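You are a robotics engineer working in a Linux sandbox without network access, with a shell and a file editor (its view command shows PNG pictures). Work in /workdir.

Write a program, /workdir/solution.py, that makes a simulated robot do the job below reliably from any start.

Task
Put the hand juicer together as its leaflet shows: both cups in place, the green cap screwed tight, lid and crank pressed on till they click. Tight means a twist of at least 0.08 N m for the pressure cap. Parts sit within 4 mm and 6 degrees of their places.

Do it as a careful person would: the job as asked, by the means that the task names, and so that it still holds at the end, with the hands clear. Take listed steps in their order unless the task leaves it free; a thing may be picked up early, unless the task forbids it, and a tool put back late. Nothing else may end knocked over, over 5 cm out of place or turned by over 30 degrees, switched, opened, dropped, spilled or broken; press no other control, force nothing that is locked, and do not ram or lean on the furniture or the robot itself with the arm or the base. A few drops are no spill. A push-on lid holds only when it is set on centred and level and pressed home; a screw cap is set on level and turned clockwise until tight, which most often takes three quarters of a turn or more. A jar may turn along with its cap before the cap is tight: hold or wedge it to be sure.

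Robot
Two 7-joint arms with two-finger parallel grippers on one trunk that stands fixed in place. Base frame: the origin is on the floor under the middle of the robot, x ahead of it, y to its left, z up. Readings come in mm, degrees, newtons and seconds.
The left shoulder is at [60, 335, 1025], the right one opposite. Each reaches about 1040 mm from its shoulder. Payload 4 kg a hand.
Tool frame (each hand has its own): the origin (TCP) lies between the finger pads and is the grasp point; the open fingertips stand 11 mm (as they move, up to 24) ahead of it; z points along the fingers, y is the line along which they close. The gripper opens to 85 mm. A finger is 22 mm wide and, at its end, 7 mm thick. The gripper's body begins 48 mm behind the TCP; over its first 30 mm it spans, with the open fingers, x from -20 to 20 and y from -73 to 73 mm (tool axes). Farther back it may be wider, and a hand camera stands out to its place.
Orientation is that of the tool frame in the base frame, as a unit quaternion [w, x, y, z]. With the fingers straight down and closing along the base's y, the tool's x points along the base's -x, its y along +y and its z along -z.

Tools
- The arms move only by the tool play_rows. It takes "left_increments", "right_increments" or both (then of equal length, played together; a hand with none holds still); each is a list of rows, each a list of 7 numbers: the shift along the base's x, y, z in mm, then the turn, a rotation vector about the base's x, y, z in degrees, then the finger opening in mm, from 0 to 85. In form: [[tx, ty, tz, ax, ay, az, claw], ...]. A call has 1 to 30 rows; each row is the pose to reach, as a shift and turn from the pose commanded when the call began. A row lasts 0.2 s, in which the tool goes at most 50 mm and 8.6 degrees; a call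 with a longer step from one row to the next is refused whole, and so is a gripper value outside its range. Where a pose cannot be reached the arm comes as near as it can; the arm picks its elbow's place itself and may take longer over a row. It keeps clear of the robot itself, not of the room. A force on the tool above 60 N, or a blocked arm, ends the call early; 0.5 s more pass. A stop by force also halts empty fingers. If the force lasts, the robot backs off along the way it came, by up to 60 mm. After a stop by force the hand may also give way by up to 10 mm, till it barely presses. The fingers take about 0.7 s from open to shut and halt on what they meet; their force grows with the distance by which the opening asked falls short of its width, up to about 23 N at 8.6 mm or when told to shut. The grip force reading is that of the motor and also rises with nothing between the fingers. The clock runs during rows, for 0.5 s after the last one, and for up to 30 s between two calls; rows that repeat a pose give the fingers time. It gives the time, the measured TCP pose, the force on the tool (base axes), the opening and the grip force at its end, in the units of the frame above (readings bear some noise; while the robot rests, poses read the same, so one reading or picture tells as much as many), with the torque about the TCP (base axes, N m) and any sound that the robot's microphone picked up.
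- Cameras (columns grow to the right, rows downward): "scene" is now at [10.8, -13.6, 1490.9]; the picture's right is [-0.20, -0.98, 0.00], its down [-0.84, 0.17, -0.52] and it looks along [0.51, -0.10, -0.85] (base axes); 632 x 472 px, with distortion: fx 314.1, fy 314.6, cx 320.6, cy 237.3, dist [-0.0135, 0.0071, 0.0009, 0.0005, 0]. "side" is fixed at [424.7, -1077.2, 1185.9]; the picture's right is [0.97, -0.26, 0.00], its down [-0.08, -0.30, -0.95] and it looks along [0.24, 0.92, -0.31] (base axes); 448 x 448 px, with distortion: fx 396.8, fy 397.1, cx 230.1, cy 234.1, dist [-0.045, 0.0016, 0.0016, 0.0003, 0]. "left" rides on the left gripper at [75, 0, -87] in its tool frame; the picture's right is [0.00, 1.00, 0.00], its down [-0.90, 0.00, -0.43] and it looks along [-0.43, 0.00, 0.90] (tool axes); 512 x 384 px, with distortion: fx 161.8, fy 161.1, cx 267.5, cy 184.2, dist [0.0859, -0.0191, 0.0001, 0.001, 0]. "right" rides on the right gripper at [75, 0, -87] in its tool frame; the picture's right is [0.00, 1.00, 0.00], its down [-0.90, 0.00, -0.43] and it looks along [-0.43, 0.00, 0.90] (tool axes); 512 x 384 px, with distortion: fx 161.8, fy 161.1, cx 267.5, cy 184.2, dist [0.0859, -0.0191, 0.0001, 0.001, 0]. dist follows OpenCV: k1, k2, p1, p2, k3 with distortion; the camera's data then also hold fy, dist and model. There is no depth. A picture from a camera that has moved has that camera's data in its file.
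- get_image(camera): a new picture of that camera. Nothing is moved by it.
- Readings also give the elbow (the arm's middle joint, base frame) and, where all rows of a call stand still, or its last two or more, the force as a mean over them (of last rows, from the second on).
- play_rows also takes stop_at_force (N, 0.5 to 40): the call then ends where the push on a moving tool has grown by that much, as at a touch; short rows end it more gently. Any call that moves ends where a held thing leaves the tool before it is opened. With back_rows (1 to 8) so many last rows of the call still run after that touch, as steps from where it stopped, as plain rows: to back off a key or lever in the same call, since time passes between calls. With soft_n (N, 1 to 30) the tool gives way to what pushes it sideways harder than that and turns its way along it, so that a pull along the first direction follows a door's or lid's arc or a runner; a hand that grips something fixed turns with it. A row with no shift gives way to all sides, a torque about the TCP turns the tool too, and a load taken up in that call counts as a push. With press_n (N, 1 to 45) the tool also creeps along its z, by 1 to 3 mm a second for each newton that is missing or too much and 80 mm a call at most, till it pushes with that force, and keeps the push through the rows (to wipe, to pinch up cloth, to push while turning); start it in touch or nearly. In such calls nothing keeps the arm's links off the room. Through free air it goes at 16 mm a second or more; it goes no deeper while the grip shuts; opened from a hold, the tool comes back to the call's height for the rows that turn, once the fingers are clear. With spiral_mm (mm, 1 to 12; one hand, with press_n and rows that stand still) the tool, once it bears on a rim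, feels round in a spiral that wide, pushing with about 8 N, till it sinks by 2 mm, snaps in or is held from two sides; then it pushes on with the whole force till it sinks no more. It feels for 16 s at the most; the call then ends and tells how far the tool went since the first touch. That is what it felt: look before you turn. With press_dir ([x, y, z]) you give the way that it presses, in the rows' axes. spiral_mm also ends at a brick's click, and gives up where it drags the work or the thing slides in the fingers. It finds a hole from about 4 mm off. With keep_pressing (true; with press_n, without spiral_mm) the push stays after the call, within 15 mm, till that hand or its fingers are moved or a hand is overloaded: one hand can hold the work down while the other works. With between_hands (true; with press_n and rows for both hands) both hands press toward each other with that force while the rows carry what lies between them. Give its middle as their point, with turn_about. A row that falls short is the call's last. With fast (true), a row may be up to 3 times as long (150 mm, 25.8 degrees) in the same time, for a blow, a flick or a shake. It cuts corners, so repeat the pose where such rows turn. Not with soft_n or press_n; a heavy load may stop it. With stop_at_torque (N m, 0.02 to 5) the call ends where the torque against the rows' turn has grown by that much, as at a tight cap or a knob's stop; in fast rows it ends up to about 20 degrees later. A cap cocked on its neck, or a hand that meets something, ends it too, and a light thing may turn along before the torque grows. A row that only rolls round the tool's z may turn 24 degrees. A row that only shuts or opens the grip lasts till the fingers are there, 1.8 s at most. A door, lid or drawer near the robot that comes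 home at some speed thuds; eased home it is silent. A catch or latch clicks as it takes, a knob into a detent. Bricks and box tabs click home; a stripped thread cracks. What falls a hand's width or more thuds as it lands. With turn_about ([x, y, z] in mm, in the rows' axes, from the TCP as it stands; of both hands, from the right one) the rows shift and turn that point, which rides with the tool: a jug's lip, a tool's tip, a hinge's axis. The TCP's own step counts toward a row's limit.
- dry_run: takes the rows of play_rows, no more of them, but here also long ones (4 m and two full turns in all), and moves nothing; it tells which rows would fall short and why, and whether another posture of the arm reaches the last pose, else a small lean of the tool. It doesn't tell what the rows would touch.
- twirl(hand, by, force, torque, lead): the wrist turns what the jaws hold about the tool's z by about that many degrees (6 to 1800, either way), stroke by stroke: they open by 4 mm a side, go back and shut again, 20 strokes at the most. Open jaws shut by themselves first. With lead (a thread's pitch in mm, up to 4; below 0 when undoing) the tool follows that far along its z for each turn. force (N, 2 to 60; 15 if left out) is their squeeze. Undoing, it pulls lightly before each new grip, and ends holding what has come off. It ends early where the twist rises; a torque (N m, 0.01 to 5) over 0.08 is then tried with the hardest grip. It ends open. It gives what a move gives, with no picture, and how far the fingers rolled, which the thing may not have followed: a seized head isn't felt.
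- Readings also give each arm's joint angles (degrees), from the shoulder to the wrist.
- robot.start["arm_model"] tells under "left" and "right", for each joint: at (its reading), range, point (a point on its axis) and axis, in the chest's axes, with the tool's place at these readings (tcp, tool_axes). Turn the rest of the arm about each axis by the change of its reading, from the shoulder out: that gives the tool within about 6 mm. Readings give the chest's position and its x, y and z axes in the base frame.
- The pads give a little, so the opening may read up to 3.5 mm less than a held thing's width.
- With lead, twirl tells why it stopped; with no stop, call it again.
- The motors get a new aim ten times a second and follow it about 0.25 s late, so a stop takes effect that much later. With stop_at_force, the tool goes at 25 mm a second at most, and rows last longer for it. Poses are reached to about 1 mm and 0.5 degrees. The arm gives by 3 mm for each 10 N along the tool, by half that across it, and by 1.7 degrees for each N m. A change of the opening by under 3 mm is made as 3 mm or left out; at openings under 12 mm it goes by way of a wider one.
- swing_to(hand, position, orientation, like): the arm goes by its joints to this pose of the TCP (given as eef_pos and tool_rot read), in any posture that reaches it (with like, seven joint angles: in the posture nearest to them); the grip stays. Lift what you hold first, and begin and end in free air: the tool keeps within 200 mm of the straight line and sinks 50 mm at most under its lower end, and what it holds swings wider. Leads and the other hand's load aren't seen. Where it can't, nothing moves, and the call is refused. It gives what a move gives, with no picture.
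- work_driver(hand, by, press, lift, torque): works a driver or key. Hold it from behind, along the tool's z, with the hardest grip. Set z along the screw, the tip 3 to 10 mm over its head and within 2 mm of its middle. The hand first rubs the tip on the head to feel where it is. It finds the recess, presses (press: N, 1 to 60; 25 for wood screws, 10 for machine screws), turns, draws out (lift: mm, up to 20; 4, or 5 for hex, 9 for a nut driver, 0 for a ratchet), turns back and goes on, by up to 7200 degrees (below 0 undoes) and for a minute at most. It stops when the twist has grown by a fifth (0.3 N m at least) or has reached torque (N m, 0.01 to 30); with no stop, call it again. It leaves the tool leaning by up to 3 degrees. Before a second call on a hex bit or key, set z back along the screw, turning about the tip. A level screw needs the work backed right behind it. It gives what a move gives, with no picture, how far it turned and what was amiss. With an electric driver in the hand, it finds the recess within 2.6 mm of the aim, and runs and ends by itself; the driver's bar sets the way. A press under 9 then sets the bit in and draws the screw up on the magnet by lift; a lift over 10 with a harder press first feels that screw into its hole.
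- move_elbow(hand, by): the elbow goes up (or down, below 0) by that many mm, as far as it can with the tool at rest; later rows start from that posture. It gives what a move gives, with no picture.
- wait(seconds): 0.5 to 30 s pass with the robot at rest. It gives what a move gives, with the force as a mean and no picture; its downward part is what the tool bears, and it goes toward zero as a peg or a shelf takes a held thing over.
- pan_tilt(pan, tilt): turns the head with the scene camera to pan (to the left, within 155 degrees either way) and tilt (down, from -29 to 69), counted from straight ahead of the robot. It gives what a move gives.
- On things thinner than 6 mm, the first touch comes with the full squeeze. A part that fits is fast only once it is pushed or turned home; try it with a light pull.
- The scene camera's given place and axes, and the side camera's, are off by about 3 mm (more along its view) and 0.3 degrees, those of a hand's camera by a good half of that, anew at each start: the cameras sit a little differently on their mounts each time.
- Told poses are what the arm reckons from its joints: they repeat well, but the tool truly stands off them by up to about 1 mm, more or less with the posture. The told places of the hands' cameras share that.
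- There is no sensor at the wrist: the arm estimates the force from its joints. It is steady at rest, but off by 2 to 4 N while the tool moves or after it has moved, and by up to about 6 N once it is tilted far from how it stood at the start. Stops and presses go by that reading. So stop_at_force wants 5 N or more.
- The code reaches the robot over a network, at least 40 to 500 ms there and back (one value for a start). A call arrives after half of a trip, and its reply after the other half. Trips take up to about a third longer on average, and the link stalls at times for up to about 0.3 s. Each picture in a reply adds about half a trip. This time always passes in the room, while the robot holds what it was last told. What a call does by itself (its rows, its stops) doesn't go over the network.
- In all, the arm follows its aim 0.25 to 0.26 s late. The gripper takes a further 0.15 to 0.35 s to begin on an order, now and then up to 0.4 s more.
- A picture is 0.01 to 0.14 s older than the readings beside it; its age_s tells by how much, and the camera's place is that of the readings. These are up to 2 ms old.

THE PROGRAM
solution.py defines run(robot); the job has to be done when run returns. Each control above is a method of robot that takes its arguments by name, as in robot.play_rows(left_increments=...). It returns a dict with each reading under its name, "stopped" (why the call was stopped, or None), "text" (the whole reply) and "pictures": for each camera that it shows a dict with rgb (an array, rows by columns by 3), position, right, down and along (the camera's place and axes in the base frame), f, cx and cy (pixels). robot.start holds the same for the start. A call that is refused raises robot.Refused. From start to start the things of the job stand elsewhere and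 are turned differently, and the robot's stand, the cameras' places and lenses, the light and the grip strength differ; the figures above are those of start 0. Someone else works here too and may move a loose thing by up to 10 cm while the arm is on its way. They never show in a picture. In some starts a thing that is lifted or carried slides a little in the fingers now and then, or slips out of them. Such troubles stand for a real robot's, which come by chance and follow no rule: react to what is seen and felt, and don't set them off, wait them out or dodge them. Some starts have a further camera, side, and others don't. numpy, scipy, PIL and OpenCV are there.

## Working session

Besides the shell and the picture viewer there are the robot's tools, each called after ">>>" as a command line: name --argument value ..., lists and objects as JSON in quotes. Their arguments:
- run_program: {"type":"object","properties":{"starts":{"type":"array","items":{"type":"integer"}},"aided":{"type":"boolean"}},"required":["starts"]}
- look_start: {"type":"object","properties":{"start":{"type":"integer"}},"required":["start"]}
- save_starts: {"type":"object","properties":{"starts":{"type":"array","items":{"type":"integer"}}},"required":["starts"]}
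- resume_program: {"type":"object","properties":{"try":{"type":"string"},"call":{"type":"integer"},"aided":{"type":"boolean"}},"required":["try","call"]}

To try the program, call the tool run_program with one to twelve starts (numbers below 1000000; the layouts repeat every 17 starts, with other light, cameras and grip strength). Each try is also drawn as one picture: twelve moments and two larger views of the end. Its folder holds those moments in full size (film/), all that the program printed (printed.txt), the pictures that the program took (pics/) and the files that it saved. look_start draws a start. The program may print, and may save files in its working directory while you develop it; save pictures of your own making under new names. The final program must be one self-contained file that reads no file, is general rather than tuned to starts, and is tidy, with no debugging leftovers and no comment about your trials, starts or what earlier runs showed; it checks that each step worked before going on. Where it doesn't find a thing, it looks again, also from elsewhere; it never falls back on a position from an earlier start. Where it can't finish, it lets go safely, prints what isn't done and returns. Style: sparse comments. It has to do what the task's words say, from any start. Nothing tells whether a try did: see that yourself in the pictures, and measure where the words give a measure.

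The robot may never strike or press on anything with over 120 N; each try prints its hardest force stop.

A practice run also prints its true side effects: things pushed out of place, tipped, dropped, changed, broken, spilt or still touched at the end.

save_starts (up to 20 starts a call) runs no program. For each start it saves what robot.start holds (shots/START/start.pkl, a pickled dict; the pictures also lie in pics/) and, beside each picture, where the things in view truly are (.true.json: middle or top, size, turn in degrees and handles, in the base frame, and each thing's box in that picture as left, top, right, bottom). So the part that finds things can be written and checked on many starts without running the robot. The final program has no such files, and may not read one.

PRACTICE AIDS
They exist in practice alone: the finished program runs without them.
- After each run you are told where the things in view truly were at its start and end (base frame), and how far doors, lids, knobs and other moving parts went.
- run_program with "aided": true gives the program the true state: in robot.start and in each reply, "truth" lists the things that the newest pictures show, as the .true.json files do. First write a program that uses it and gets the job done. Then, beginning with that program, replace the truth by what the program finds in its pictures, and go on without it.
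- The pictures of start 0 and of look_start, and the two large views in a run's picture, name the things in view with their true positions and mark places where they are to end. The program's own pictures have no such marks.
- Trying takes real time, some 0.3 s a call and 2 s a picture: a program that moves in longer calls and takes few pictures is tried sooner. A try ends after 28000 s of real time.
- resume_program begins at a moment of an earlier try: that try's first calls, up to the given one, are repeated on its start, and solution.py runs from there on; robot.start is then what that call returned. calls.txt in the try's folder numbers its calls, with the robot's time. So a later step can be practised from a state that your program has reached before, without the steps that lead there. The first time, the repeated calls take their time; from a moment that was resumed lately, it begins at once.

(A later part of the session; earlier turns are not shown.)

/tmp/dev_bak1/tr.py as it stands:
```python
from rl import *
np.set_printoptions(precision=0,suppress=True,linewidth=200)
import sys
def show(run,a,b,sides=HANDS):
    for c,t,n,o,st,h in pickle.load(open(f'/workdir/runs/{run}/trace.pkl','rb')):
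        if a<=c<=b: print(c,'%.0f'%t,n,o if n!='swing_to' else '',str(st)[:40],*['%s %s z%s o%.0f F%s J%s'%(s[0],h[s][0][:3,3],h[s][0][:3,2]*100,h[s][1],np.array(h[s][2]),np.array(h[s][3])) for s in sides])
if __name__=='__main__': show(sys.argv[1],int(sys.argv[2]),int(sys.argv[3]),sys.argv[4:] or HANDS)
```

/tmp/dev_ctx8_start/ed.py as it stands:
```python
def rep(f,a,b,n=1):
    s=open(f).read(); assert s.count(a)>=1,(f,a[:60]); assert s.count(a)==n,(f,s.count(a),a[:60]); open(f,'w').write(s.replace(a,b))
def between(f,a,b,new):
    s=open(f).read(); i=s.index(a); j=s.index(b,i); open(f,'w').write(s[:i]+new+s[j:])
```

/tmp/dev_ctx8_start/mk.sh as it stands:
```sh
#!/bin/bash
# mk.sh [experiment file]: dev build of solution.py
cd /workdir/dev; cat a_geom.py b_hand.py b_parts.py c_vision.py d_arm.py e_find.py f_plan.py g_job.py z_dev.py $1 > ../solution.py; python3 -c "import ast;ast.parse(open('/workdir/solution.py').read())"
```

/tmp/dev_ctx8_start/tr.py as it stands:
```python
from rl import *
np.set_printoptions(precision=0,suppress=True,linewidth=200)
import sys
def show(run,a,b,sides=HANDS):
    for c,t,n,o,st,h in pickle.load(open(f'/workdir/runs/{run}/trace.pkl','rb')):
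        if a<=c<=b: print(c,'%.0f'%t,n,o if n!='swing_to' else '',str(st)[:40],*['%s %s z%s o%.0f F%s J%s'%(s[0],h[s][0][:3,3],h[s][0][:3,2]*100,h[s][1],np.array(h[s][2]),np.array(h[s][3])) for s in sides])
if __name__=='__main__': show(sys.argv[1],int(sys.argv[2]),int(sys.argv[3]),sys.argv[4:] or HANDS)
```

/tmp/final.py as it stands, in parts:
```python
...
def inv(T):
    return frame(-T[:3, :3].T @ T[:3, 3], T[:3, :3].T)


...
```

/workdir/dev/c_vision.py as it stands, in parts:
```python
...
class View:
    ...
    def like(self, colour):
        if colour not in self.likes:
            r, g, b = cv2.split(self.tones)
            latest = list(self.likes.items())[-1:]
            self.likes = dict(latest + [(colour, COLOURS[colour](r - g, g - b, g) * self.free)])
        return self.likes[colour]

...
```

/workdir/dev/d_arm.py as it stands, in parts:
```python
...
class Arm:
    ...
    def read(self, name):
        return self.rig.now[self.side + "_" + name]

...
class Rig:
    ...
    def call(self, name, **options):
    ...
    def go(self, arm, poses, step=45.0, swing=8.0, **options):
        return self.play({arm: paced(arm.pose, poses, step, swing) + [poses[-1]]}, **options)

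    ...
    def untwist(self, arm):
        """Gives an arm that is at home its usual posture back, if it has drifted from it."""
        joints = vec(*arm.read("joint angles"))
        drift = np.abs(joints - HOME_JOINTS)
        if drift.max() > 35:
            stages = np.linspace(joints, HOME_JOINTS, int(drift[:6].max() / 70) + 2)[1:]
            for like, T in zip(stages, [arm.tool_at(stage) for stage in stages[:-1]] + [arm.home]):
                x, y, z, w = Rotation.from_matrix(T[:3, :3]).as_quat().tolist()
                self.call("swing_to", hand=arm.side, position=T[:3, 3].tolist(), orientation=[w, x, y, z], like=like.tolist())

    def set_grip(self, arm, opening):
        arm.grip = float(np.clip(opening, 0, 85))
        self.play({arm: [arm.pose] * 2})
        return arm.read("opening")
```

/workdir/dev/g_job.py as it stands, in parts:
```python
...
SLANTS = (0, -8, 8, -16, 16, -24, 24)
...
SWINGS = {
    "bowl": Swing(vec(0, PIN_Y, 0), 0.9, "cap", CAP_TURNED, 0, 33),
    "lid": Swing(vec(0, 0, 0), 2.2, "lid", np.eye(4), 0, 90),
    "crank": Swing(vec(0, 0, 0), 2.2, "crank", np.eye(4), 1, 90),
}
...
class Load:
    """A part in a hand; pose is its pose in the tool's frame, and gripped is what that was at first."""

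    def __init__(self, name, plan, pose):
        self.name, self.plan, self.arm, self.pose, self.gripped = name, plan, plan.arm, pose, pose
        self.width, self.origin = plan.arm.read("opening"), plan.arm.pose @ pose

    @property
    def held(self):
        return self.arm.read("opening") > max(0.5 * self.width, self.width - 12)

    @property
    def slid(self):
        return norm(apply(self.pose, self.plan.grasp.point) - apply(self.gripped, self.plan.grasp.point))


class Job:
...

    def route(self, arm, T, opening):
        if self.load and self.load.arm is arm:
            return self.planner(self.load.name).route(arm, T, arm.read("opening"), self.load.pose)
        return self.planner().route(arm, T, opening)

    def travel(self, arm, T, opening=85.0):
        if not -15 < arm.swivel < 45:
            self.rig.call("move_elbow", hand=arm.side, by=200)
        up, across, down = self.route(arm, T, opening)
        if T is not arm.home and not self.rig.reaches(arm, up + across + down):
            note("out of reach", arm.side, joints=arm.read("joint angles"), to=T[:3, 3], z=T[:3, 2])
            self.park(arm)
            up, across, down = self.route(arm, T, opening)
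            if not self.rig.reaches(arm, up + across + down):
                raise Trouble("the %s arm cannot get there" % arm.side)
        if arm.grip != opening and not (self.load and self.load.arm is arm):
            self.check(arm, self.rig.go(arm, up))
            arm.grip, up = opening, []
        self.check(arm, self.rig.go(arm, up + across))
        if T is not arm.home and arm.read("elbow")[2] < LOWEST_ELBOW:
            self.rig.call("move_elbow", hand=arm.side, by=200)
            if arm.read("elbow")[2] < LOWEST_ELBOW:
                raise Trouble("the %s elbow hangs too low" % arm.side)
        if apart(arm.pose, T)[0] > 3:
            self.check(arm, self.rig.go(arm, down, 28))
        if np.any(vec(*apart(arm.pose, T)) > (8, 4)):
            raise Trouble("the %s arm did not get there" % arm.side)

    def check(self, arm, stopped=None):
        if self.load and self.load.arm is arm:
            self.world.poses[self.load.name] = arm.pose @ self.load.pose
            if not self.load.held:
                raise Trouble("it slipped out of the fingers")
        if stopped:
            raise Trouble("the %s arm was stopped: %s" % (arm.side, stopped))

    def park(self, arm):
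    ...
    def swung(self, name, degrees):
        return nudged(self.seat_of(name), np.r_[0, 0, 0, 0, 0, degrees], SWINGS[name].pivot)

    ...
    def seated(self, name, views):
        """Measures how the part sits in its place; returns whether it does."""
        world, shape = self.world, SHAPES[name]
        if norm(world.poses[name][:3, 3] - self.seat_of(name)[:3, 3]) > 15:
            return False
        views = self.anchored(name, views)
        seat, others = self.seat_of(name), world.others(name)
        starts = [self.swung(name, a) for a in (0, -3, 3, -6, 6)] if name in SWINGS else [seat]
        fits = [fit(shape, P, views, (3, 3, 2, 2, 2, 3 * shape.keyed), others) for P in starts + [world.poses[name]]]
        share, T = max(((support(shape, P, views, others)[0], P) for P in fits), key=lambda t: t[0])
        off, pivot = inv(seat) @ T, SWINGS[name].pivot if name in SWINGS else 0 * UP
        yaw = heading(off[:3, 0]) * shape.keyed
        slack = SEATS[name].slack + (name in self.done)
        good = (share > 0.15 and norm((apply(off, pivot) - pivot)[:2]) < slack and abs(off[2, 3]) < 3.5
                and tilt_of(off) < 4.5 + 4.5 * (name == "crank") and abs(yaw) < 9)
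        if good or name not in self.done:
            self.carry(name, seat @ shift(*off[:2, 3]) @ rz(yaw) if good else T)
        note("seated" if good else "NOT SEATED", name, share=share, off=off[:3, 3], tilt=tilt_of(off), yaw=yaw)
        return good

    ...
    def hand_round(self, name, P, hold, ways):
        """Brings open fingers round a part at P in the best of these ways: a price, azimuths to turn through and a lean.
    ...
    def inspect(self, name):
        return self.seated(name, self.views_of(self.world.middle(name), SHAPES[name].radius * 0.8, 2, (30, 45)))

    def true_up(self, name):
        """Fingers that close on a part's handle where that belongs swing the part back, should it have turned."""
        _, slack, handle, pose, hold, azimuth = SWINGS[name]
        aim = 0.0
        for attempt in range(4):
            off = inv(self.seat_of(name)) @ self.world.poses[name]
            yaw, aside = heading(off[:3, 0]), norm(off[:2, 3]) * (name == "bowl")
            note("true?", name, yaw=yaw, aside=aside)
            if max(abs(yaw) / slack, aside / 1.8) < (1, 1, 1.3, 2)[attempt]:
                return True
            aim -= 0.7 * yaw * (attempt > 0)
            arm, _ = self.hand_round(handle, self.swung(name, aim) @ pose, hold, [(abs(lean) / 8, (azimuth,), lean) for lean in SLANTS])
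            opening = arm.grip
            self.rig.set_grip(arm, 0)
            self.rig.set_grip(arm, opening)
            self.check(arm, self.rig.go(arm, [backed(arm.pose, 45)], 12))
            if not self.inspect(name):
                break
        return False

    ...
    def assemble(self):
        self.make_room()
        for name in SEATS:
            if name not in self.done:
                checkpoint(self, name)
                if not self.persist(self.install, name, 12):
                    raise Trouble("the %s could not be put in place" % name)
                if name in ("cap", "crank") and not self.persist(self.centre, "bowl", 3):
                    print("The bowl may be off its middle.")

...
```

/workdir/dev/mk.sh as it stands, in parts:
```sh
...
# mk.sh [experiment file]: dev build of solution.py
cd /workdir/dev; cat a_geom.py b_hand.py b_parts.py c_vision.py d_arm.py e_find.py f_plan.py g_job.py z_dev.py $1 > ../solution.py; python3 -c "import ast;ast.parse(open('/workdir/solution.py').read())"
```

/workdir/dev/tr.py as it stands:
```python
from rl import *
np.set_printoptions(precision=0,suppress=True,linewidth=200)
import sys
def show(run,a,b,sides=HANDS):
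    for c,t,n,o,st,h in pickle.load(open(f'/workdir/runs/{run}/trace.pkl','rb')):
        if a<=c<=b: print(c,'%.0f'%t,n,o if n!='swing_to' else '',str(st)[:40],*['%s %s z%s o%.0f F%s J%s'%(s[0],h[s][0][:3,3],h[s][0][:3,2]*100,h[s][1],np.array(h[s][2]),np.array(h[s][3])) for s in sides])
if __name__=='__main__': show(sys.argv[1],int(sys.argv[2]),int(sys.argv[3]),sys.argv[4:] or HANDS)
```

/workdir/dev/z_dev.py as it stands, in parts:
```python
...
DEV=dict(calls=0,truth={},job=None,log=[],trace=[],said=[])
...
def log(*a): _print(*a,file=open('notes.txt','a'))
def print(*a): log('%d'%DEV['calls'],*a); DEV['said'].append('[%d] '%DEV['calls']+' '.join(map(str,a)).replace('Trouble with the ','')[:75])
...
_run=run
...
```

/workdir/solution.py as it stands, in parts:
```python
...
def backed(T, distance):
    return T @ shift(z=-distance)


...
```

```bash
cd /workdir; awk '$1+0>=520 || /\[5[2-9][0-9]\]|\[6[0-9][0-9]\]/' runs/049_start301/notes.txt | cut -c1-190 | head -60; cd dev; python3 tr.py 049_start301 580 592 2>&1 | cut -c1-220; python3 tr.py 049_start301 622 634 2>&1 | cut -c1-220
```

```text
525 866s track stand: share=0.62 length=1088.30 err[-0.4 -0.1 -1.4] tilt 0:0 yaw 0.5
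525 866s in hand pusher: support=[0.55 235.2] moved=[-0.07 -0.19 -0.98 -0.05 0.79 -0.02] err[0.3 0.4 0.6] tilt 0:1
525 866s base lid: eyes=2 err[0.0 0.1 0.7] tilt 0:0 yaw -2.1
528 874s lowered pusher: left=1.42 force=[0.60 2.0 0.00] err[0.2 0.7 1.9] tilt 0:0
   [533] move_elbow left
   [535] swing_to left
535 887s track stand: share=0.61 length=1084.84 err[-0.4 -0.1 -1.4] tilt 0:0 yaw 0.5
535 887s seated pusher: share=0.53 off=[-1.1 -0.61 0.04] tilt=0.38 yaw=-0.00 err[-0.5 1.9 1.4] tilt 0:0
542 893s located crank: score=0.45 by=1.49 err[-0.6 -0.7 -1.8] tilt 102:103
542 893s plan crank: arm=right kind=[1 55 0] cost=8.07 final=False opening=44.50 goal=[730.9 -295.5 752.0] err[-0.6 -0.7 -1.8] tilt 102:103
547 911s pregrasp crank: score=0.27 err[-0.6 -0.7 -1.8] tilt 102:103
547 911s pregrasp again crank: score=0.30 by=1.76 err[-0.6 -0.7 -1.8] tilt 102:103
550 920s gripped crank: width=22.10 expected=22.50 err[-0.6 0.1 -0.8] tilt 102:103
552 922s in hand crank: support=[0.66 177.8] moved=[-1.0 -1.0 0.34 -0.12 -1.3 -0.98] err[0.3 -0.3 -1.5] tilt 102:103
552 922s inland crank: by=[180.0 -150.0 0.00] brink=0.05 err[0.4 -1.1 -1.0] tilt 104:103
   [553] stopped: stopped in row 6 (right hand): the held thing left the tool; the commanded pose is now the measured one
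553 Trouble with the crank: it slipped out of the fingers.
   [558] move_elbow right
   [562] move_elbow right
568 942s wide crank: score=0.54 at=[611.8 -167.2 769.8] 
   [569] move_elbow right
   [573] move_elbow right
576 951s located crank: score=0.49 by=1.04 err[-0.2 -1.1 -0.3] tilt 88:87
576 951s plan crank: arm=right kind=[1 -62 0] cost=9.01 final=False opening=44.50 goal=[715.7 -338.7 752.0] err[-0.2 -1.1 -0.3] tilt 88:87
   [577] move_elbow right
581 963s pregrasp crank: score=0.56 err[-0.2 -1.1 -0.3] tilt 88:87
584 968s gripped crank: width=22.80 expected=22.50 err[0.6 -1.3 -0.3] tilt 88:87
586 970s in hand crank: support=[0.59 361.6] moved=[0.96 0.37 -2.2 0.17 -3.7 -0.33] err[0.2 -0.8 -1.0] tilt 87:86
   [587] of 13: right hand would fall short: row 8, 9, 10, 11, 12, 13 (row 8: joint 7 at its end (1 is at the shoulder); short by 5.0 mm and 4.0 degrees; another posture of the arm reaches t
587 970s out of reach right: joints=[-5.1 43.3 -2.1 98.2 136.4 -31.4 -103.7] to=[648.8 -356.2 819.5] z=[-0.00 0.85 -0.53] 
   [589] swing_to right
589 Trouble with the crank: the robot refused a move: it found no way there; nothing moved.
   [591] stopped: stopped in row 5 (right hand): the held thing left the tool; the commanded pose is now the measured one
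   [591] heard: thud
591 Trouble with the crank: it slipped out of the fingers.
   [596] move_elbow right
   [600] move_elbow right
606 995s lodged crank: scores=[] 
606 995s wide crank: score=0.25 at=[820.5 -434.3 756.0] 
   [607] move_elbow right
   [611] move_elbow right
614 1034s located crank: score=0.52 by=5.60 err[0.3 -0.3 -1.6] tilt 51:51
614 1034s plan crank: arm=right kind=[1 55 0] cost=6.14 final=False opening=44.50 goal=[758.9 -309.3 752.0] err[0.3 -0.3 -1.6] tilt 51:51
   [615] move_elbow right
620 1046s pregrasp crank: score=0.47 err[0.3 -0.3 -1.6] tilt 51:51
623 1051s gripped crank: width=22.10 expected=22.50 err[-0.7 -1.2 -1.4] tilt 51:51
625 1053s in hand crank: support=[0.60 114.6] moved=[0.14 -0.55 1.9 0.10 -1.4 0.10] err[-0.8 -1.3 -0.2] tilt 51:51
   [626] move_elbow right
   [627] of 19: right hand would fall short: row 11, 12, 13, 14, 15, 16, 17, 18, 19 (row 11: joint 7 at its end (1 is at the shoulder); short by 13.0 mm and 9.0 degrees; another posture of t
627 1055s out of reach right: joints=[6.2 73.0 29.3 34.6 169.7 -49.0 -144.5] to=[720.1 -352.4 820.8] z=[0.21 -0.81 -0.55] 
   [628] move_elbow right
   [630] swing_to right
630 Trouble with the crank: the robot refused a move: it found no way there; nothing moved.
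634 1068s in hand crank: support=[0.57 115.1] moved=[-0.35 0.09 0.62 0.06 -0.04 0.15] err[-0.5 -0.6 -1.2] tilt 51:50
636 1072s set down crank: left=0.71 err[-1.1 -0.8 -2.1] tilt 51:51
   [639] move_elbow right
   [644] move_elbow right
647 1084s located crank: score=0.52 by=1.30 err[0.4 -0.2 -0.0] tilt 50:50
647 1084s plan crank: arm=right kind=[1 55 0] cost=5.15 final=False opening=44.50 goal=[684.9 -307.8 752.0] err[0.4 -0.2 -0.0] tilt 50:50
   [648] move_elbow right
580 963 play_rows {} None l [ 440.  480. 1030.] z[   0.   -0. -100.] o85 F[ 1.  0. -1.] J[-59.  23. -53.  91.  19.  76.   3.] r [ 612. -264.  823.] z[ 26.  37. -89.] o45 F[0. 1. 1.] J[  -8.   41.   -3.  100.  138.  -32. 
582 964 play_rows {} None l [ 440.  480. 1030.] z[   0.   -0. -100.] o85 F[ 1.  0. -1.] J[-59.  23. -53.  91.  19.  76.   3.] r [ 613. -261.  819.] z[ 26.  37. -89.] o45 F[ 0. -0.  1.] J[  -8.   42.   -3.  100.  138.  -3
583 967 play_rows {'stop_at_force': 7} None l [ 440.  480. 1030.] z[   0.   -0. -100.] o85 F[ 1.  0. -1.] J[-59.  23. -53.  91.  19.  76.   3.] r [ 624. -246.  782.] z[ 26.  37. -89.] o45 F[-0.  0.  0.] J[  -7.   46.   -
584 968 play_rows {} None l [ 440.  480. 1030.] z[   0.   -0. -100.] o85 F[ 1.  0. -1.] J[-59.  23. -53.  91.  19.  76.   3.] r [ 624. -247.  783.] z[ 26.  37. -89.] o23 F[ 0.  0. -0.] J[  -7.   46.   -5.   99.  135.  -2
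585 970 play_rows {} None l [ 440.  480. 1030.] z[   0.   -0. -100.] o85 F[ 1.  0. -1.] J[-59.  23. -53.  91.  19.  76.   3.] r [ 623. -247.  808.] z[ 26.  37. -89.] o23 F[ 2.  1. -1.] J[  -5.   43.   -2.   98.  136.  -3
588 973 play_rows {} None l [ 440.  480. 1030.] z[   0.   -0. -100.] o85 F[ 0.  0. -0.] J[-59.  23. -53.  91.  19.  76.   3.] r [ 440. -480. 1030.] z[   1.    0. -100.] o23 F[0. 1. 0.] J[   2.   16.   32.   93.  172.  -7
589 977 swing_to  None l [ 440.  480. 1030.] z[   0.   -0. -100.] o85 F[ 0.  0. -0.] J[-59.  23. -53.  91.  19.  76.   3.] r [ 722. -463. 1146.] z[ 85.   4. -53.] o23 F[-1.  1.  1.] J[-16.  18.   5.  93. 119. -24. -98.]
591 980 play_rows {} stopped in row 5 (right hand): the held  l [ 440.  480. 1030.] z[   0.   -0. -100.] o85 F[ 0.  0. -0.] J[-59.  23. -53.  91.  19.  76.   3.] r [ 722. -400.  987.] z[ 61.  23. -76.] o0 F[-1. -1.  0.] 
622 1050 play_rows {'stop_at_force': 7} None l [ 440.  480. 1030.] z[   0.   -0. -100.] o85 F[ 1. -0. -0.] J[-59.  23. -53.  91.  18.  76.   3.] r [ 891. -442.  781.] z[ 42. -33. -84.] o45 F[-2.  0.  1.] J[  11.   77.   
623 1051 play_rows {} None l [ 440.  480. 1030.] z[   0.   -0. -100.] o85 F[ 1.  0. -0.] J[-59.  23. -53.  91.  18.  76.   3.] r [ 891. -442.  782.] z[ 43. -33. -84.] o22 F[-0. -2.  3.] J[  11.   77.   46.   37.  150.  -
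624 1053 play_rows {} None l [ 440.  480. 1030.] z[   0.   -0. -100.] o85 F[ 1.  0. -0.] J[-59.  23. -53.  91.  18.  76.   3.] r [ 893. -442.  806.] z[ 42. -32. -85.] o22 F[-1.  2. -1.] J[  10.   75.   46.   35.  150.  -
626 1055 move_elbow {'hand': 'right', 'by': 200} None l [ 440.  480. 1030.] z[   0.   -0. -100.] o85 F[ 1. -0. -0.] J[-59.  23. -53.  91.  18.  76.   3.] r [ 892. -442.  806.] z[ 42. -32. -85.] o22 F[-2.  1. -0.] J[   6.
628 1056 move_elbow {'hand': 'right', 'by': 200} None l [ 440.  480. 1030.] z[   0.   -0. -100.] o85 F[ 1. -0. -0.] J[-59.  23. -53.  91.  18.  76.   3.] r [ 892. -442.  805.] z[ 42. -32. -85.] o22 F[-2.  1. -0.] J[   6.
629 1059 play_rows {} None l [ 440.  480. 1030.] z[   0.   -0. -100.] o85 F[ 1. -0. -1.] J[-59.  23. -53.  91.  18.  76.   3.] r [ 440. -480. 1030.] z[   0.    0. -100.] o22 F[-1.  1.  1.] J[  22.   21.   61.   94.  161.
630 1063 swing_to  None l [ 440.  480. 1030.] z[   0.   -0. -100.] o85 F[ 1. -0. -1.] J[-59.  23. -53.  91.  18.  76.   3.] r [ 724. -500. 1108.] z[ 81.  -4. -58.] o22 F[-2.  0.  0.] J[ -4.  22.  24.  93. 114. -27. -91.]
632 1067 play_rows {} None l [ 440.  480. 1030.] z[   0.   -0. -100.] o85 F[ 1. -0. -0.] J[-59.  23. -53.  91.  18.  76.   3.] r [ 890. -441.  833.] z[ 45. -32. -83.] o22 F[-1.  1. -0.] J[  15.   75.   64.   41.  129.  -
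633 1068 play_rows {} None l [ 440.  480. 1030.] z[   0.   -0. -100.] o85 F[ 1. -0. -1.] J[-59.  23. -53.  91.  18.  76.   3.] r [ 890. -443.  809.] z[ 44. -32. -84.] o22 F[-1.  1. -1.] J[  14.   78.   64.   40.  128.  -
```

```bash
cd /workdir/dev; cat > tj.py <<'E'
import pickle,sys,glob,numpy as np
np.set_printoptions(linewidth=200,suppress=True)
run,a,b,side=sys.argv[1],int(sys.argv[2]),int(sys.argv[3]),sys.argv[4]
for c,t,n,o,s,h in pickle.load(open(glob.glob(f'/workdir/runs/{run}*/trace.pkl')[0],'rb')):
    if a<=c<=b: T,op,F,J=h[side]; print(c,n[:6],T[:3,3].round(),(T[:3,2]*100).round(),'o%d'%op,np.round(J).astype(int),(s or '')[:20])
E
python3 tj.py 049_start301 552 660 right; cat > t.py <<'E'
import pickle,glob,numpy as np
n=0;tot=0
for f in sorted(glob.glob('/workdir/runs/04[13459]_*/trace.pkl')):
    tr=pickle.load(open(f,'rb')); tot+=1; out=[]
    for side in('left','right'):
        prev=1
        for c,t,nm,o,s,h in tr:
            sg=np.sign(h[side][3][5])
            if sg!=prev: out.append('%s%d%s(o%d)'%(side[0],c,'-' if sg<0 else '+',h[side][1]))
            prev=sg
    if out: print(f.split('/')[-2],' '.join(out))
print(tot)
E
python3 t.py
```

```text
553 play_r [ 625. -250.  796.] [ 71. -22. -67.] o0 [ 36  48  19 121 142  30   6] stopped in row 6 (ri
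555 play_r [ 625. -250.  796.] [ 71. -22. -67.] o0 [ 36  48  19 121 142  30   6] 
556 play_r [ 644. -239.  956.] [ -8. -14. -99.] o85 [  36   60   74   52  132  -99 -105] 
558 move_e [ 645. -238.  957.] [ -8. -14. -99.] o85 [  19   48   16   51  175  -88 -127] 
560 play_r [ 587. -362.  898.] [ 10.  17. -98.] o85 [  12   38   36   89  143  -62 -144] 
562 move_e [ 587. -362.  898.] [ 10.  17. -98.] o85 [   8   36   28   89  148  -60 -148] 
564 play_r [ 500. -210.  898.] [ 20.   1. -98.] o85 [  40   24   31  110  163  -38 -120] 
567 play_r [ 640. -354.  920.] [-19.   9. -98.] o85 [  11   57   46   49  142  -98 -155] 
569 move_e [ 640. -354.  920.] [-19.   9. -98.] o85 [   1   53   16   49  164  -92 -165] 
571 play_r [ 624. -288.  865.] [ 12.  -7. -99.] o85 [  25   42   32   85  158  -52 -136] 
573 move_e [ 624. -288.  864.] [ 13.  -7. -99.] o85 [  23   41   27   86  163  -50 -139] 
575 play_r [ 518. -172.  842.] [ 10. -17. -98.] o85 [  55   43   46   99  155  -48 -124] 
577 move_e [ 519. -172.  842.] [ 10. -17. -98.] o85 [  42   38   25   98  174  -45 -141] 
579 play_r [ 519. -172.  842.] [ 10. -17. -98.] o85 [  42   38   25   98  174  -45 -141] 
580 play_r [ 612. -264.  823.] [ 26.  37. -89.] o45 [  -8   41   -3  100  138  -32 -103] 
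582 play_r [ 613. -261.  819.] [ 26.  37. -89.] o45 [  -8   42   -3  100  138  -32 -104] 
583 play_r [ 624. -246.  782.] [ 26.  37. -89.] o45 [  -7   46   -5   99  135  -28 -101] 
584 play_r [ 624. -247.  783.] [ 26.  37. -89.] o22 [  -7   46   -5   99  135  -28 -101] 
585 play_r [ 623. -247.  808.] [ 26.  37. -89.] o22 [  -5   43   -2   98  136  -31 -104] 
588 play_r [ 440. -480. 1030.] [   1.    0. -100.] o22 [   2   16   32   93  172  -73 -149] 
589 swing_ [ 722. -463. 1146.] [ 85.   4. -53.] o22 [-16  18   5  93 119 -24 -98] 
591 play_r [ 722. -400.  987.] [ 61.  23. -76.] o0 [-13  32   6  88 131 -36 -95] stopped in row 5 (ri
593 play_r [ 721. -400.  986.] [ 61.  23. -76.] o0 [-13  32   6  88 131 -36 -95] 
594 play_r [ 694. -371.  953.] [  6. -17. -98.] o85 [  16   50   39   54  160  -79 -106] 
596 move_e [ 694. -372.  953.] [  6. -17. -98.] o85 [  14   49   32   54  165  -78 -109] 
598 play_r [ 662. -500.  896.] [ 10.  17. -98.] o85 [  -4   53   42   62  136  -79 -137] 
600 move_e [ 661. -500.  896.] [ 10.  17. -98.] o85 [ -19   48    5   61  164  -70 -153] 
602 play_r [ 574. -349.  897.] [ 20.   0. -98.] o85 [ 14  30  25 100 160 -43 -99] 
605 play_r [ 650. -255.  918.] [-12. -18. -98.] o85 [  29   57   48   51  152  -90 -147] 
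607 move_e [ 650. -255.  918.] [-12. -18. -98.] o85 [  20   53   24   50  171  -87 -157] 
609 play_r [ 808. -358.  846.] [ 24.   9. -97.] o85 [   7   64   39   44  135  -69 -159] 
611 move_e [ 808. -358.  846.] [ 24.   9. -97.] o85 [   1   62   18   43  155  -64 -166] 
613 play_r [ 764. -498.  814.] [ 34.  10. -94.] o85 [  -6   59   28   62  134  -53 -168] 
615 move_e [ 764. -498.  814.] [ 34.  10. -94.] o85 [  -9   58   22   61  140  -51 -171] 
617 play_r [ 764. -498.  839.] [ 34.  10. -94.] o85 [  -7   57   26   60  138  -55 -171] 
618 play_r [ 872. -428.  839.] [ 43. -33. -84.] o45 [  14   69   45   44  152  -48 -137] 
619 play_r [ 873. -427.  818.] [ 42. -32. -85.] o45 [  14   71   45   44  151  -47 -136] 
621 play_r [ 875. -428.  815.] [ 42. -32. -85.] o45 [  13   72   45   44  151  -47 -136] 
622 play_r [ 891. -442.  781.] [ 42. -33. -84.] o45 [  11   77   46   37  150  -48 -138] 
623 play_r [ 891. -442.  782.] [ 43. -33. -84.] o22 [  11   77   46   37  150  -48 -138] 
624 play_r [ 893. -442.  806.] [ 42. -32. -85.] o22 [  10   75   46   35  150  -51 -138] 
626 move_e [ 892. -442.  806.] [ 42. -32. -85.] o22 [   6   73   29   35  170  -49 -144] 
628 move_e [ 892. -442.  805.] [ 42. -32. -85.] o22 [   6   73   29   35  170  -49 -144] 
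629 play_r [ 440. -480. 1030.] [   0.    0. -100.] o22 [  22   21   61   94  161  -76 -138] 
630 swing_ [ 724. -500. 1108.] [ 81.  -4. -58.] o22 [ -4  22  24  93 114 -27 -91] 
632 play_r [ 890. -441.  833.] [ 45. -32. -83.] o22 [  15   75   64   41  129  -52 -128] 
633 play_r [ 890. -443.  809.] [ 44. -32. -84.] o22 [  14   78   64   40  128  -52 -129] 
635 play_r [ 889. -441.  795.] [ 45. -31. -84.] o22 [  15   78   63   42  127  -50 -128] 
636 play_r [ 890. -441.  784.] [ 45. -32. -83.] o22 [  15   80   63   42  127  -49 -129] 
637 play_r [ 890. -441.  784.] [ 45. -32. -83.] o33 [  15   80   63   42  127  -49 -129] 
638 play_r [ 870. -426.  821.] [ 45. -32. -84.] o33 [  19   74   64   49  128  -49 -126] 
639 move_e [ 870. -427.  821.] [ 45. -32. -84.] o33 [  10   67   29   48  171  -41 -145] 
641 play_r [ 870. -427.  821.] [ 45. -32. -84.] o33 [  10   67   29   48  171  -41 -145] 
642 play_r [ 813. -361.  848.] [ 24.   9. -97.] o85 [   5   64   33   41  141  -69 -162] 
644 move_e [ 812. -361.  848.] [ 24.   8. -97.] o85 [   3   64   26   41  148  -67 -164] 
646 play_r [ 767. -502.  817.] [ 34.   9. -94.] o85 [  -6   60   29   60  134  -54 -168] 
648 move_e [ 768. -502.  817.] [ 34.   9. -94.] o85 [  -9   59   23   60  139  -52 -171] 
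650 play_r [ 768. -502.  838.] [ 34.   9. -94.] o85 [  -7   58   27   59  137  -56 -171] 
651 play_r [ 867. -417.  838.] [ 51. -46. -72.] o45 [  26   72   58   57  147  -36 -148] 
652 play_r [ 866. -417.  813.] [ 51. -46. -72.] o45 [  26   74   58   58  146  -34 -148] 
654 play_r [ 869. -419.  810.] [ 51. -46. -72.] o45 [  25   75   58   57  146  -34 -148] 
655 play_r [ 891. -438.  781.] [ 51. -46. -72.] o45 [  21   80   59   49  144  -35 -150] 
656 play_r [ 890. -438.  780.] [ 51. -46. -73.] o22 [  21   79   58   50  144  -35 -149] 
657 play_r [ 891. -438.  805.] [ 51. -46. -72.] o22 [  21   78   60   49  144  -37 -149] 
659 move_e [ 891. -437.  805.] [ 51. -46. -72.] o22 [  16   73   39   49  175  -33 -164] 
041_start199 r504-(o22)
045_start257 r138-(o85) r141+(o85)
049_start301 r556-(o85) r677+(o84)
56
```

```bash
cd /workdir/dev; python3 tj.py 049_start301 660 682 right; awk '$1+0>=647 || /\[6[5-9][0-9]\]/' ../runs/049_start301/notes.txt | cut -c1-150 | head -24; python3 tj.py 045_start257 134 143 right;  cat x12.py; grep -h "swing\|refus" ../runs/042*/notes.txt | cut -c1-150 | head -20
```

```text
661 play_r [ 720. -265.  830.] [ -3.  84. -54.] o22 [-20  78 -13  36 139 -89 -63] 
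662 play_r [ 719. -264.  820.] [ -4.  84. -54.] o22 [-20  79 -13  35 139 -89 -63] 
664 play_r [ 722. -265.  807.] [ -9.  86. -50.] o22 [-19  86 -13  23 138 -96 -64] 
665 play_r [ 720. -264.  795.] [ -9.  86. -50.] o22 [-18  87 -13  23 138 -96 -63] 
666 play_r [ 720. -265.  794.] [ -9.  86. -50.] o33 [-19  87 -13  23 138 -96 -63] 
667 play_r [ 724. -304.  818.] [ -9.  86. -50.] o33 [ -20   91  -12    7  137 -106  -69] 
669 play_r [ 715. -301.  817.] [ -9.  86. -50.] o33 [ -21   86  -12   20  138 -101  -64] 
670 play_r [ 472. -458. 1005.] [ -1.  11. -99.] o84 [-23  21  -3  89 175 -73 171] 
671 play_r [ 468. -460. 1008.] [  -1.    9. -100.] o84 [-22  20  -1  89 175 -73 175] 
672 play_r [ 468. -460. 1009.] [  -1.    9. -100.] o84 [-22  20  -1  89 175 -74 175] 
673 play_r [ 468. -460. 1009.] [  -1.    9. -100.] o84 [-22  20  -1  89 175 -74 175] 
674 play_r [ 448. -474. 1023.] [   0.    3. -100.] o84 [ 13  20  48  93 164 -75 -47] 
675 play_r [ 440. -479. 1030.] [   0.   -0. -100.] o84 [  28   26   74   94  155  -79 -131] 
676 swing_ [ 723. -526. 1081.] [ 79.  -8. -61.] o84 [  0  26  32  93 109 -29 -86] 
677 swing_ [ 665. -663. 1084.] [ 60. -54. -59.] o84 [-29  24 -11  93  64  23 -42] 
678 swing_ [ 440. -480. 1030.] [  -0.   -0. -100.] o84 [-58  22 -52  91  18  76   4] 
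680 play_r [ 701. -293.  883.] [  0. -11. -99.] o84 [-11  63 -53  50  51  86  63] 
682 move_e [ 701. -294.  883.] [ -0. -11. -99.] o84 [ -1  56 -19  50  22  78  75] 
647 1084s located crank: score=0.52 by=1.30 err[0.4 -0.2 -0.0] tilt 50:50
647 1084s plan crank: arm=right kind=[1 55 0] cost=5.15 final=False opening=44.50 goal=[684.9 -307.8 752.0] err[0.4 -0.2 -0.0] tilt 50:50
653 1094s pregrasp crank: score=0.46 err[0.4 -0.2 -0.0] tilt 50:50
656 1100s gripped crank: width=22.80 expected=22.50 err[-1.7 0.8 -0.0] tilt 50:53
658 1101s in hand crank: support=[0.45 129.3] moved=[-0.31 -0.06 1.3 -2.3 -2.6 1.8] err[-1.3 -1.1 2.4] tilt 50:52
   [659] move_elbow right
663 1109s in hand crank: support=[0.53 129.2] moved=[-0.79 -0.01 -0.17 -2.5 -2.3 2.5] err[1.8 -1.3 0.8] tilt 0:3 yaw 4.2
665 1113s set down crank: left=0.53 err[-0.4 -0.4 -1.0] tilt 0:2 yaw 1.1
   [668] of 16: right hand would fall short: row 9, 10, 11, 12, 13, 14, 15, 16 (row 9: joint 4, 6 at its end (1 is at the shoulder); short by 3.0 mm a
668 1116s out of reach right: joints=[-19.8 91.2 -12.2 7.4 137.1 -106.0 -69.1] to=[701.5 -293.3 883.6] z=[-0.00 -0.10 -0.99] 
   [671] right hand out of reach, approached as far as the arm can: row 1 (row 1: joint 5, 7 at its end (1 is at the shoulder); short by 6.0 mm and 4.
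   [672] right hand out of reach, approached as far as the arm can: row 1 (row 1: joint 5, 7 at its end (1 is at the shoulder); short by 10.0 mm and 7
   [676] swing_to right
   [677] swing_to right
   [678] swing_to right
   [682] move_elbow right
685 1157s located crank: score=0.62 by=0.64 err[0.1 -0.3 -0.3] tilt 0:0 yaw 0.0
685 1157s plan crank: arm=right kind=[0 16 0] cost=1.85 final=True opening=48 goal=[682.9 -7.4 974.7] err[0.1 -0.3 -0.3] tilt 0:0 yaw 0.0
689 1162s pregrasp crank: score=0.59 err[0.1 -0.3 -0.3] tilt 0:0 yaw 0.0
692 1168s gripped crank: width=26.90 expected=26 err[1.1 -2.4 -0.5] tilt 0:0 yaw -2.9
694 1169s in hand crank: support=[0.56 149.8] moved=[-1.6 0.27 -0.43 0.26 0.03 -2.8] err[1.8 -2.1 -0.3] tilt 0:0 yaw -2.9
   [695] move_elbow right
702 1182s track stand: share=0.61 length=1167.93 err[-0.4 -0.1 -1.4] tilt 0:0 yaw 0.5
702 1182s in hand crank: support=[0.61 239.5] moved=[0.12 -0.30 -0.74 0.05 0.65 -0.28] err[-0.8 0.0 -0.2] tilt 0:1 yaw -0.2
135 play_r [ 440. -480. 1030.] [   0.   -0. -100.] o85 [-50  19 -38  91  12  74  10] 
136 play_r [ 440. -480. 1030.] [   0.   -0. -100.] o85 [-50  19 -38  91  12  74  10] 
138 play_r [504. -54. 968.] [50. 86. 12.] o85 [-48 122 -92 132 -12 -25  68] stopped in row 19 (r
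139 move_e [504. -55. 967.] [50. 86. 12.] o85 [-43  93 -66 133  51 -40  -7] 
141 play_r [ 552. -178.  972.] [  1.  66. -75.] o85 [-43  57 -75  89  17  56 -49] 
142 play_r [ 552. -179.  947.] [  0.  67. -75.] o85 [-43  59 -74  90  19  54 -49] 

def experiment(robot):
    job=Job(robot); rig=job.rig
    job.glide({a:a.home for a in rig.arms})
    for a in rig.arms: rig.untwist(a)
    for arm in rig.arms:
      for J in ([27,26,74,93,154,-80,-130],[19,20,56,93,163,-76,-140],[120,-24,124,92,21,75,1],[-60,24,-56,92,-159,-75,170],[-60,24,-56,92,-159,-75,-170]):
        try:
            stages=np.linspace(vec(*arm.read("joint angles")),J,7)[1:]
            for like in stages:
                T=arm.tool_at(like); x,y,z,w=Rotation.from_matrix(T[:3,:3]).as_quat().tolist()
                rig.call("swing_to",hand=arm.side,position=T[:3,3].tolist(),orientation=[w,x,y,z],like=like.tolist())
        except Trouble as t: log('setup',t)
        log(arm.side,'from',_fmt(vec(*arm.read("joint angles"))),_fmt(arm.pose[:3,3]))
        try: rig.untwist(arm)
        except Trouble as t: log('UNTWIST',t)
        log(arm.side,'  to',_fmt(vec(*arm.read("joint angles"))),_fmt(arm.pose[:3,3]),rig.now['time'])
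   [2] swing_to left
   [3] swing_to right
   [4] swing_to left
   [5] swing_to left
   [6] swing_to left
   [7] swing_to left
   [8] swing_to left
   [9] swing_to left
   [10] swing_to left
   [11] swing_to left
   [12] swing_to left
   [13] swing_to left
   [14] swing_to left
   [15] swing_to left
   [16] swing_to left
   [17] swing_to left
   [18] swing_to left
   [19] swing_to left
   [20] swing_to left
   [21] swing_to left
```

```bash
cd /workdir/dev; cp g_job.py g_job_048.bak; cp d_arm.py d_arm_048.bak; cat > t.py <<'E'
from ed import *
rep('g_job.py','''            aim -= 0.7 * yaw * (attempt > 0)
            arm, _ = self.hand_round(handle, self.swung(name, aim) @ pose, hold, [(abs(lean) / 8, (azimuth,), lean) for lean in SLANTS])
            opening = arm.grip
            self.rig.set_grip(arm, 0)
            self.rig.set_grip(arm, opening)
''','''            aim -= 0.7 * np.clip(yaw, -1.5 * slack, 1.5 * slack) * (attempt > 0)
            P = self.world.poses[name]
            arm, (T,) = self.hand_round(handle, P @ pose, hold, [(abs(lean) / 8, (azimuth,), lean) for lean in SLANTS])
            opening = arm.grip
            self.check(arm, self.rig.go(arm, [self.swung(name, aim) @ inv(P) @ T], 3, 3))
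            # Let go by a little at first, so that the part cannot spring aside.
            self.rig.set_grip(arm, self.rig.set_grip(arm, 0) + 3)
            self.rig.set_grip(arm, opening)
''')
rep('g_job.py','for a in (0, -3, 3, -6, 6)] if name in SWINGS','for a in range(-9, 10, 3)] if name in SWINGS')
rep('g_job.py','and abs(yaw) < 9)','and abs(yaw) < 12)')
rep('g_job.py','if name in ("cap", "crank") and not','if name in ("cap", "auger", "crank") and not')
rep('g_job.py','''    def route(self, arm, T, opening):
        if self.load and self.load.arm is arm:
''','''    def laden(self, arm):
        return self.load is not None and self.load.arm is arm

    def route(self, arm, T, opening):
        if self.laden(arm):
''')
rep('g_job.py','''    def travel(self, arm, T, opening=85.0):
        if not -15''','''    def travel(self, arm, T, opening=85.0):
        if arm.flipped and T is not arm.home and not self.laden(arm):
            self.park(arm)
        if not -15''')
rep('g_job.py','''            self.park(arm)
            up, across, down = self.route(arm, T, opening)
            if not self.rig.reaches''','''            if not arm.flipped:
                self.park(arm)
                up, across, down = self.route(arm, T, opening)
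            if not self.rig.reaches''')
rep('g_job.py','if arm.grip != opening and not (self.load and self.load.arm is arm):','if arm.grip != opening and not self.laden(arm):')
rep('g_job.py','''    def check(self, arm, stopped=None):
        if self.load and self.load.arm is arm:''','''    def check(self, arm, stopped=None):
        if self.laden(arm):''')
rep('d_arm.py','''    @property
    def swivel(self):''','''    @property
    def flipped(self):
        """Whether the wrist has gone over to its other posture, in which its joints soon meet their stops."""
        return self.read("joint angles")[5] < 0

    @property
    def swivel(self):''')
rep('d_arm.py','''"""Gives an arm that is at home its usual posture back, if it has drifted from it."""''','''"""Gives an arm that is at home its usual posture back, as far as the robot finds a way."""''')
rep('d_arm.py','''                self.call("swing_to", hand=arm.side, position=T[:3, 3].tolist(), orientation=[w, x, y, z], like=like.tolist())
''','''                try:
                    self.call("swing_to", hand=arm.side, position=T[:3, 3].tolist(), orientation=[w, x, y, z], like=like.tolist())
                except Trouble:
                    break
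''')
E
python3 t.py; grep -n "self.load.arm is" g_job.py; cat tplan.py; cat x10.py x11.py
```

```text
73:        return self.load is not None and self.load.arm is arm
from rl import *
import types
class R:
    start=pickle.load(open('/workdir/shots/0/start.pkl','rb'))
def setpose(rig,arm,T):
    q=Rotation.from_matrix(T[:3,:3]).as_quat(); n=rig.now=dict(rig.now)
    n[arm.side+'_eef_pos']=T[:3,3]; n[arm.side+'_tool_rot']=[q[3],*q[:3]]; J=list(n[arm.side+'_joint angles']); J[6]=arm.sign*arm.posture(T)[2]; n[arm.side+'_joint angles']=J
S=dict(rows=0,out=[],job=None,width=0,turn=0)
def play(self,paths,**o):
    self.now=dict(self.now,stopped=None)
    for arm,path in paths.items():
        S['rows']+=len(path)+3
        for A,B in zip([arm.pose]+path,path):
            d,a=apart(A,B)
            if d>50 or a>8.6 and d>.01: S['out'].append('LONGROW %.0f %.1f'%(d,a))
        m=min(arm.distance(T) for T in path)
        if m<165: S['out'].append('near%.0f %s %s'%(m,arm.side,[f.name for f in __import__('traceback').extract_stack()[-5:-1]]))
        setpose(self,arm,path[-1]); self.now[arm.side+'_opening']=arm.grip or S['width']
        self.now[arm.side+'_moment']=[0,0,.5*(arm.grip==0)]
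    if 'press_n' in o: self.clicks+=1
Rig.play=play; Rig.reaches=lambda *a:True; Rig.untwist=lambda *a:None; Arm.swivel=20
Job.picture=lambda self,arm=None: types.SimpleNamespace(eye=apply(arm.pose,LENS))
World.find_again=lambda self,n,v:(.6,self.poses[n]); World.follow=lambda *a:None; World.anchored=lambda s,n,p,v:v; World.score=lambda *a:.6
G['fit']=lambda shape,T,*a,**k:T; G['support']=lambda *a,**k:(.6,200)
World.orient_cap=lambda s,v:True; Job.in_hand=lambda self,*v:None
def note(what,name,**k):
    if what=='plan':
        S['out'].append('%s:%s%s%s %.1f'%(name[:3],k['arm'][0],k['kind'][:2],'' if k['final'] else '>%s'%np.round(k['goal'][:2]),k['cost'])); S['width']=HOLDS[name][k['kind'][0]].width
    elif what=='inland': S['out'].append('in%s %.2f'%(k['by'][:2].round().astype(int),k['brink']))
    elif what=='pressed': S['out'].append('press%.0f'%k['lean'])
    elif what in('no view','NOT SEATED'): S['out'].append(what+k.get('why','')[8:20])
    elif what=='base' and k['eyes']<2: S['out'].append('NOWATCH')
G['note']=note; G['peek']=G['checkpoint']=lambda *a,**k:None; G['print']=lambda s:S['out'].append(s)
def mkjob(i):
    job=Job(R); P,M,T=pickle.load(open(f'world{i}.pkl','rb')); P['ring']=P['board']@shift(*RING); job.world.poses=P; job.world.table=T
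    for a in job.rig.arms: setpose(job.rig,a,a.home)
    return job
def one(i):
    S.update(rows=0,out=[]); job=mkjob(i); t=time.time()
    try: job.assemble()
    except Trouble as e: S['out'].append('STOP %s'%e)
    job.finish()
    return '%d: %s | %.0fs sim, %.0fs cpu'%(i,', '.join(S['out']),S['rows']*.2,time.time()-t)
if __name__=='__main__':
    from multiprocessing import Pool
    for r in Pool(2).imap(one,[int(a) for a in sys.argv[1:]] or range(17)): print(r[:900],flush=True)

def experiment(robot):
    job,c=restore(robot,'/workdir/runs/033_start124/ck_cap.pkl')
    STROKES[:]=[s for s in STROKES if abs(s[2])==16 and s[1][0]-s[1][2]==50]
    print(job.persist(job.install,'cap',3)); print(job.persist(job.centre,'bowl',3)); job.finish()

def experiment(robot):
    job=Job(robot); job.survey()
    job.persist(job.install,"pulp cup",4)
    for k in range(4):
        try:
            if job.install("juice cup"): break
        except Trouble as t:
            print(k,t)
            if 'slipped' in str(t):
                for i in range(5):
                    job.picture(); tshow('juice cup')
                return
    job.finish()
```

```bash
cd /workdir/dev; cat > t.py <<'E'
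from ed import *
rep('g_job.py','self.rig.set_grip(arm, 0) + 3)','self.rig.set_grip(arm, 0) + 3.5)')
E
python3 t.py; cat > x14.py <<'E'

def experiment(robot):
    rng=np.random.default_rng(int(np.asarray(robot.start['pictures']['scene']['rgb'],np.int64).sum())%100003)
    todo={'bowl','lid','crank'}; true_up=Job.true_up
    def twisting(self,name):
        if name in todo:
            todo.discard(name); a=rng.choice([-1,1])*rng.uniform(5,10)
            _,_,handle,pose,hold,azimuth=SWINGS[name]; P=self.world.poses[name]
            arm,(T,)=self.hand_round(handle,P@pose,hold,[(abs(l)/8,(azimuth,),l) for l in SLANTS]); o=arm.grip
            self.rig.go(arm,[self.swung(name,a)@inv(P)@T],3,3); self.rig.set_grip(arm,0); self.rig.set_grip(arm,o)
            self.rig.go(arm,[backed(arm.pose,45)],12); log('%d TWISTED %s %.1f'%(DEV['calls'],name,a))
            if not self.inspect(name): return False
        return true_up(self,name)
    Job.true_up=twisting
    _run(robot)
E
timeout 400 python3 tplan.py 5 13 | cut -c1-700; ./mk.sh x14.py
```

```text
5: pul:l(0, 0) 0.0, in[60  0] 0.18, jui:r(0, 0) 0.0, bow:l(0, 8) 1.2, cap:l(0, 0) 0.0, The bowl may be off its middle., sea:r(0, 0) 0.5, in[90 90] 0.17, str:r(0, 0) 1.2, aug:r(0, 8) 1.1, in[150  30] 0.05, The bowl may be off its middle., lid:r(0, 16) 2.1, STOP the lid could not be put in place | 1876s sim, 36s cpu
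13: pul:r(0, 12) 2.1, jui:l(0, 8) 2.2, in[30 90] 0.18, bow:l(0, 8) 1.0, cap:r(0, 8) 2.0, The bowl may be off its middle., sea:l(0, 8) 1.6, in[ 90 -60] 0.10, str:r(0, 0) 1.4, aug:r(0, 12) 1.4, The bowl may be off its middle., lid:r(0, 8) 0.9, STOP the lid could not be put in place | 1694s sim, 39s cpu
```

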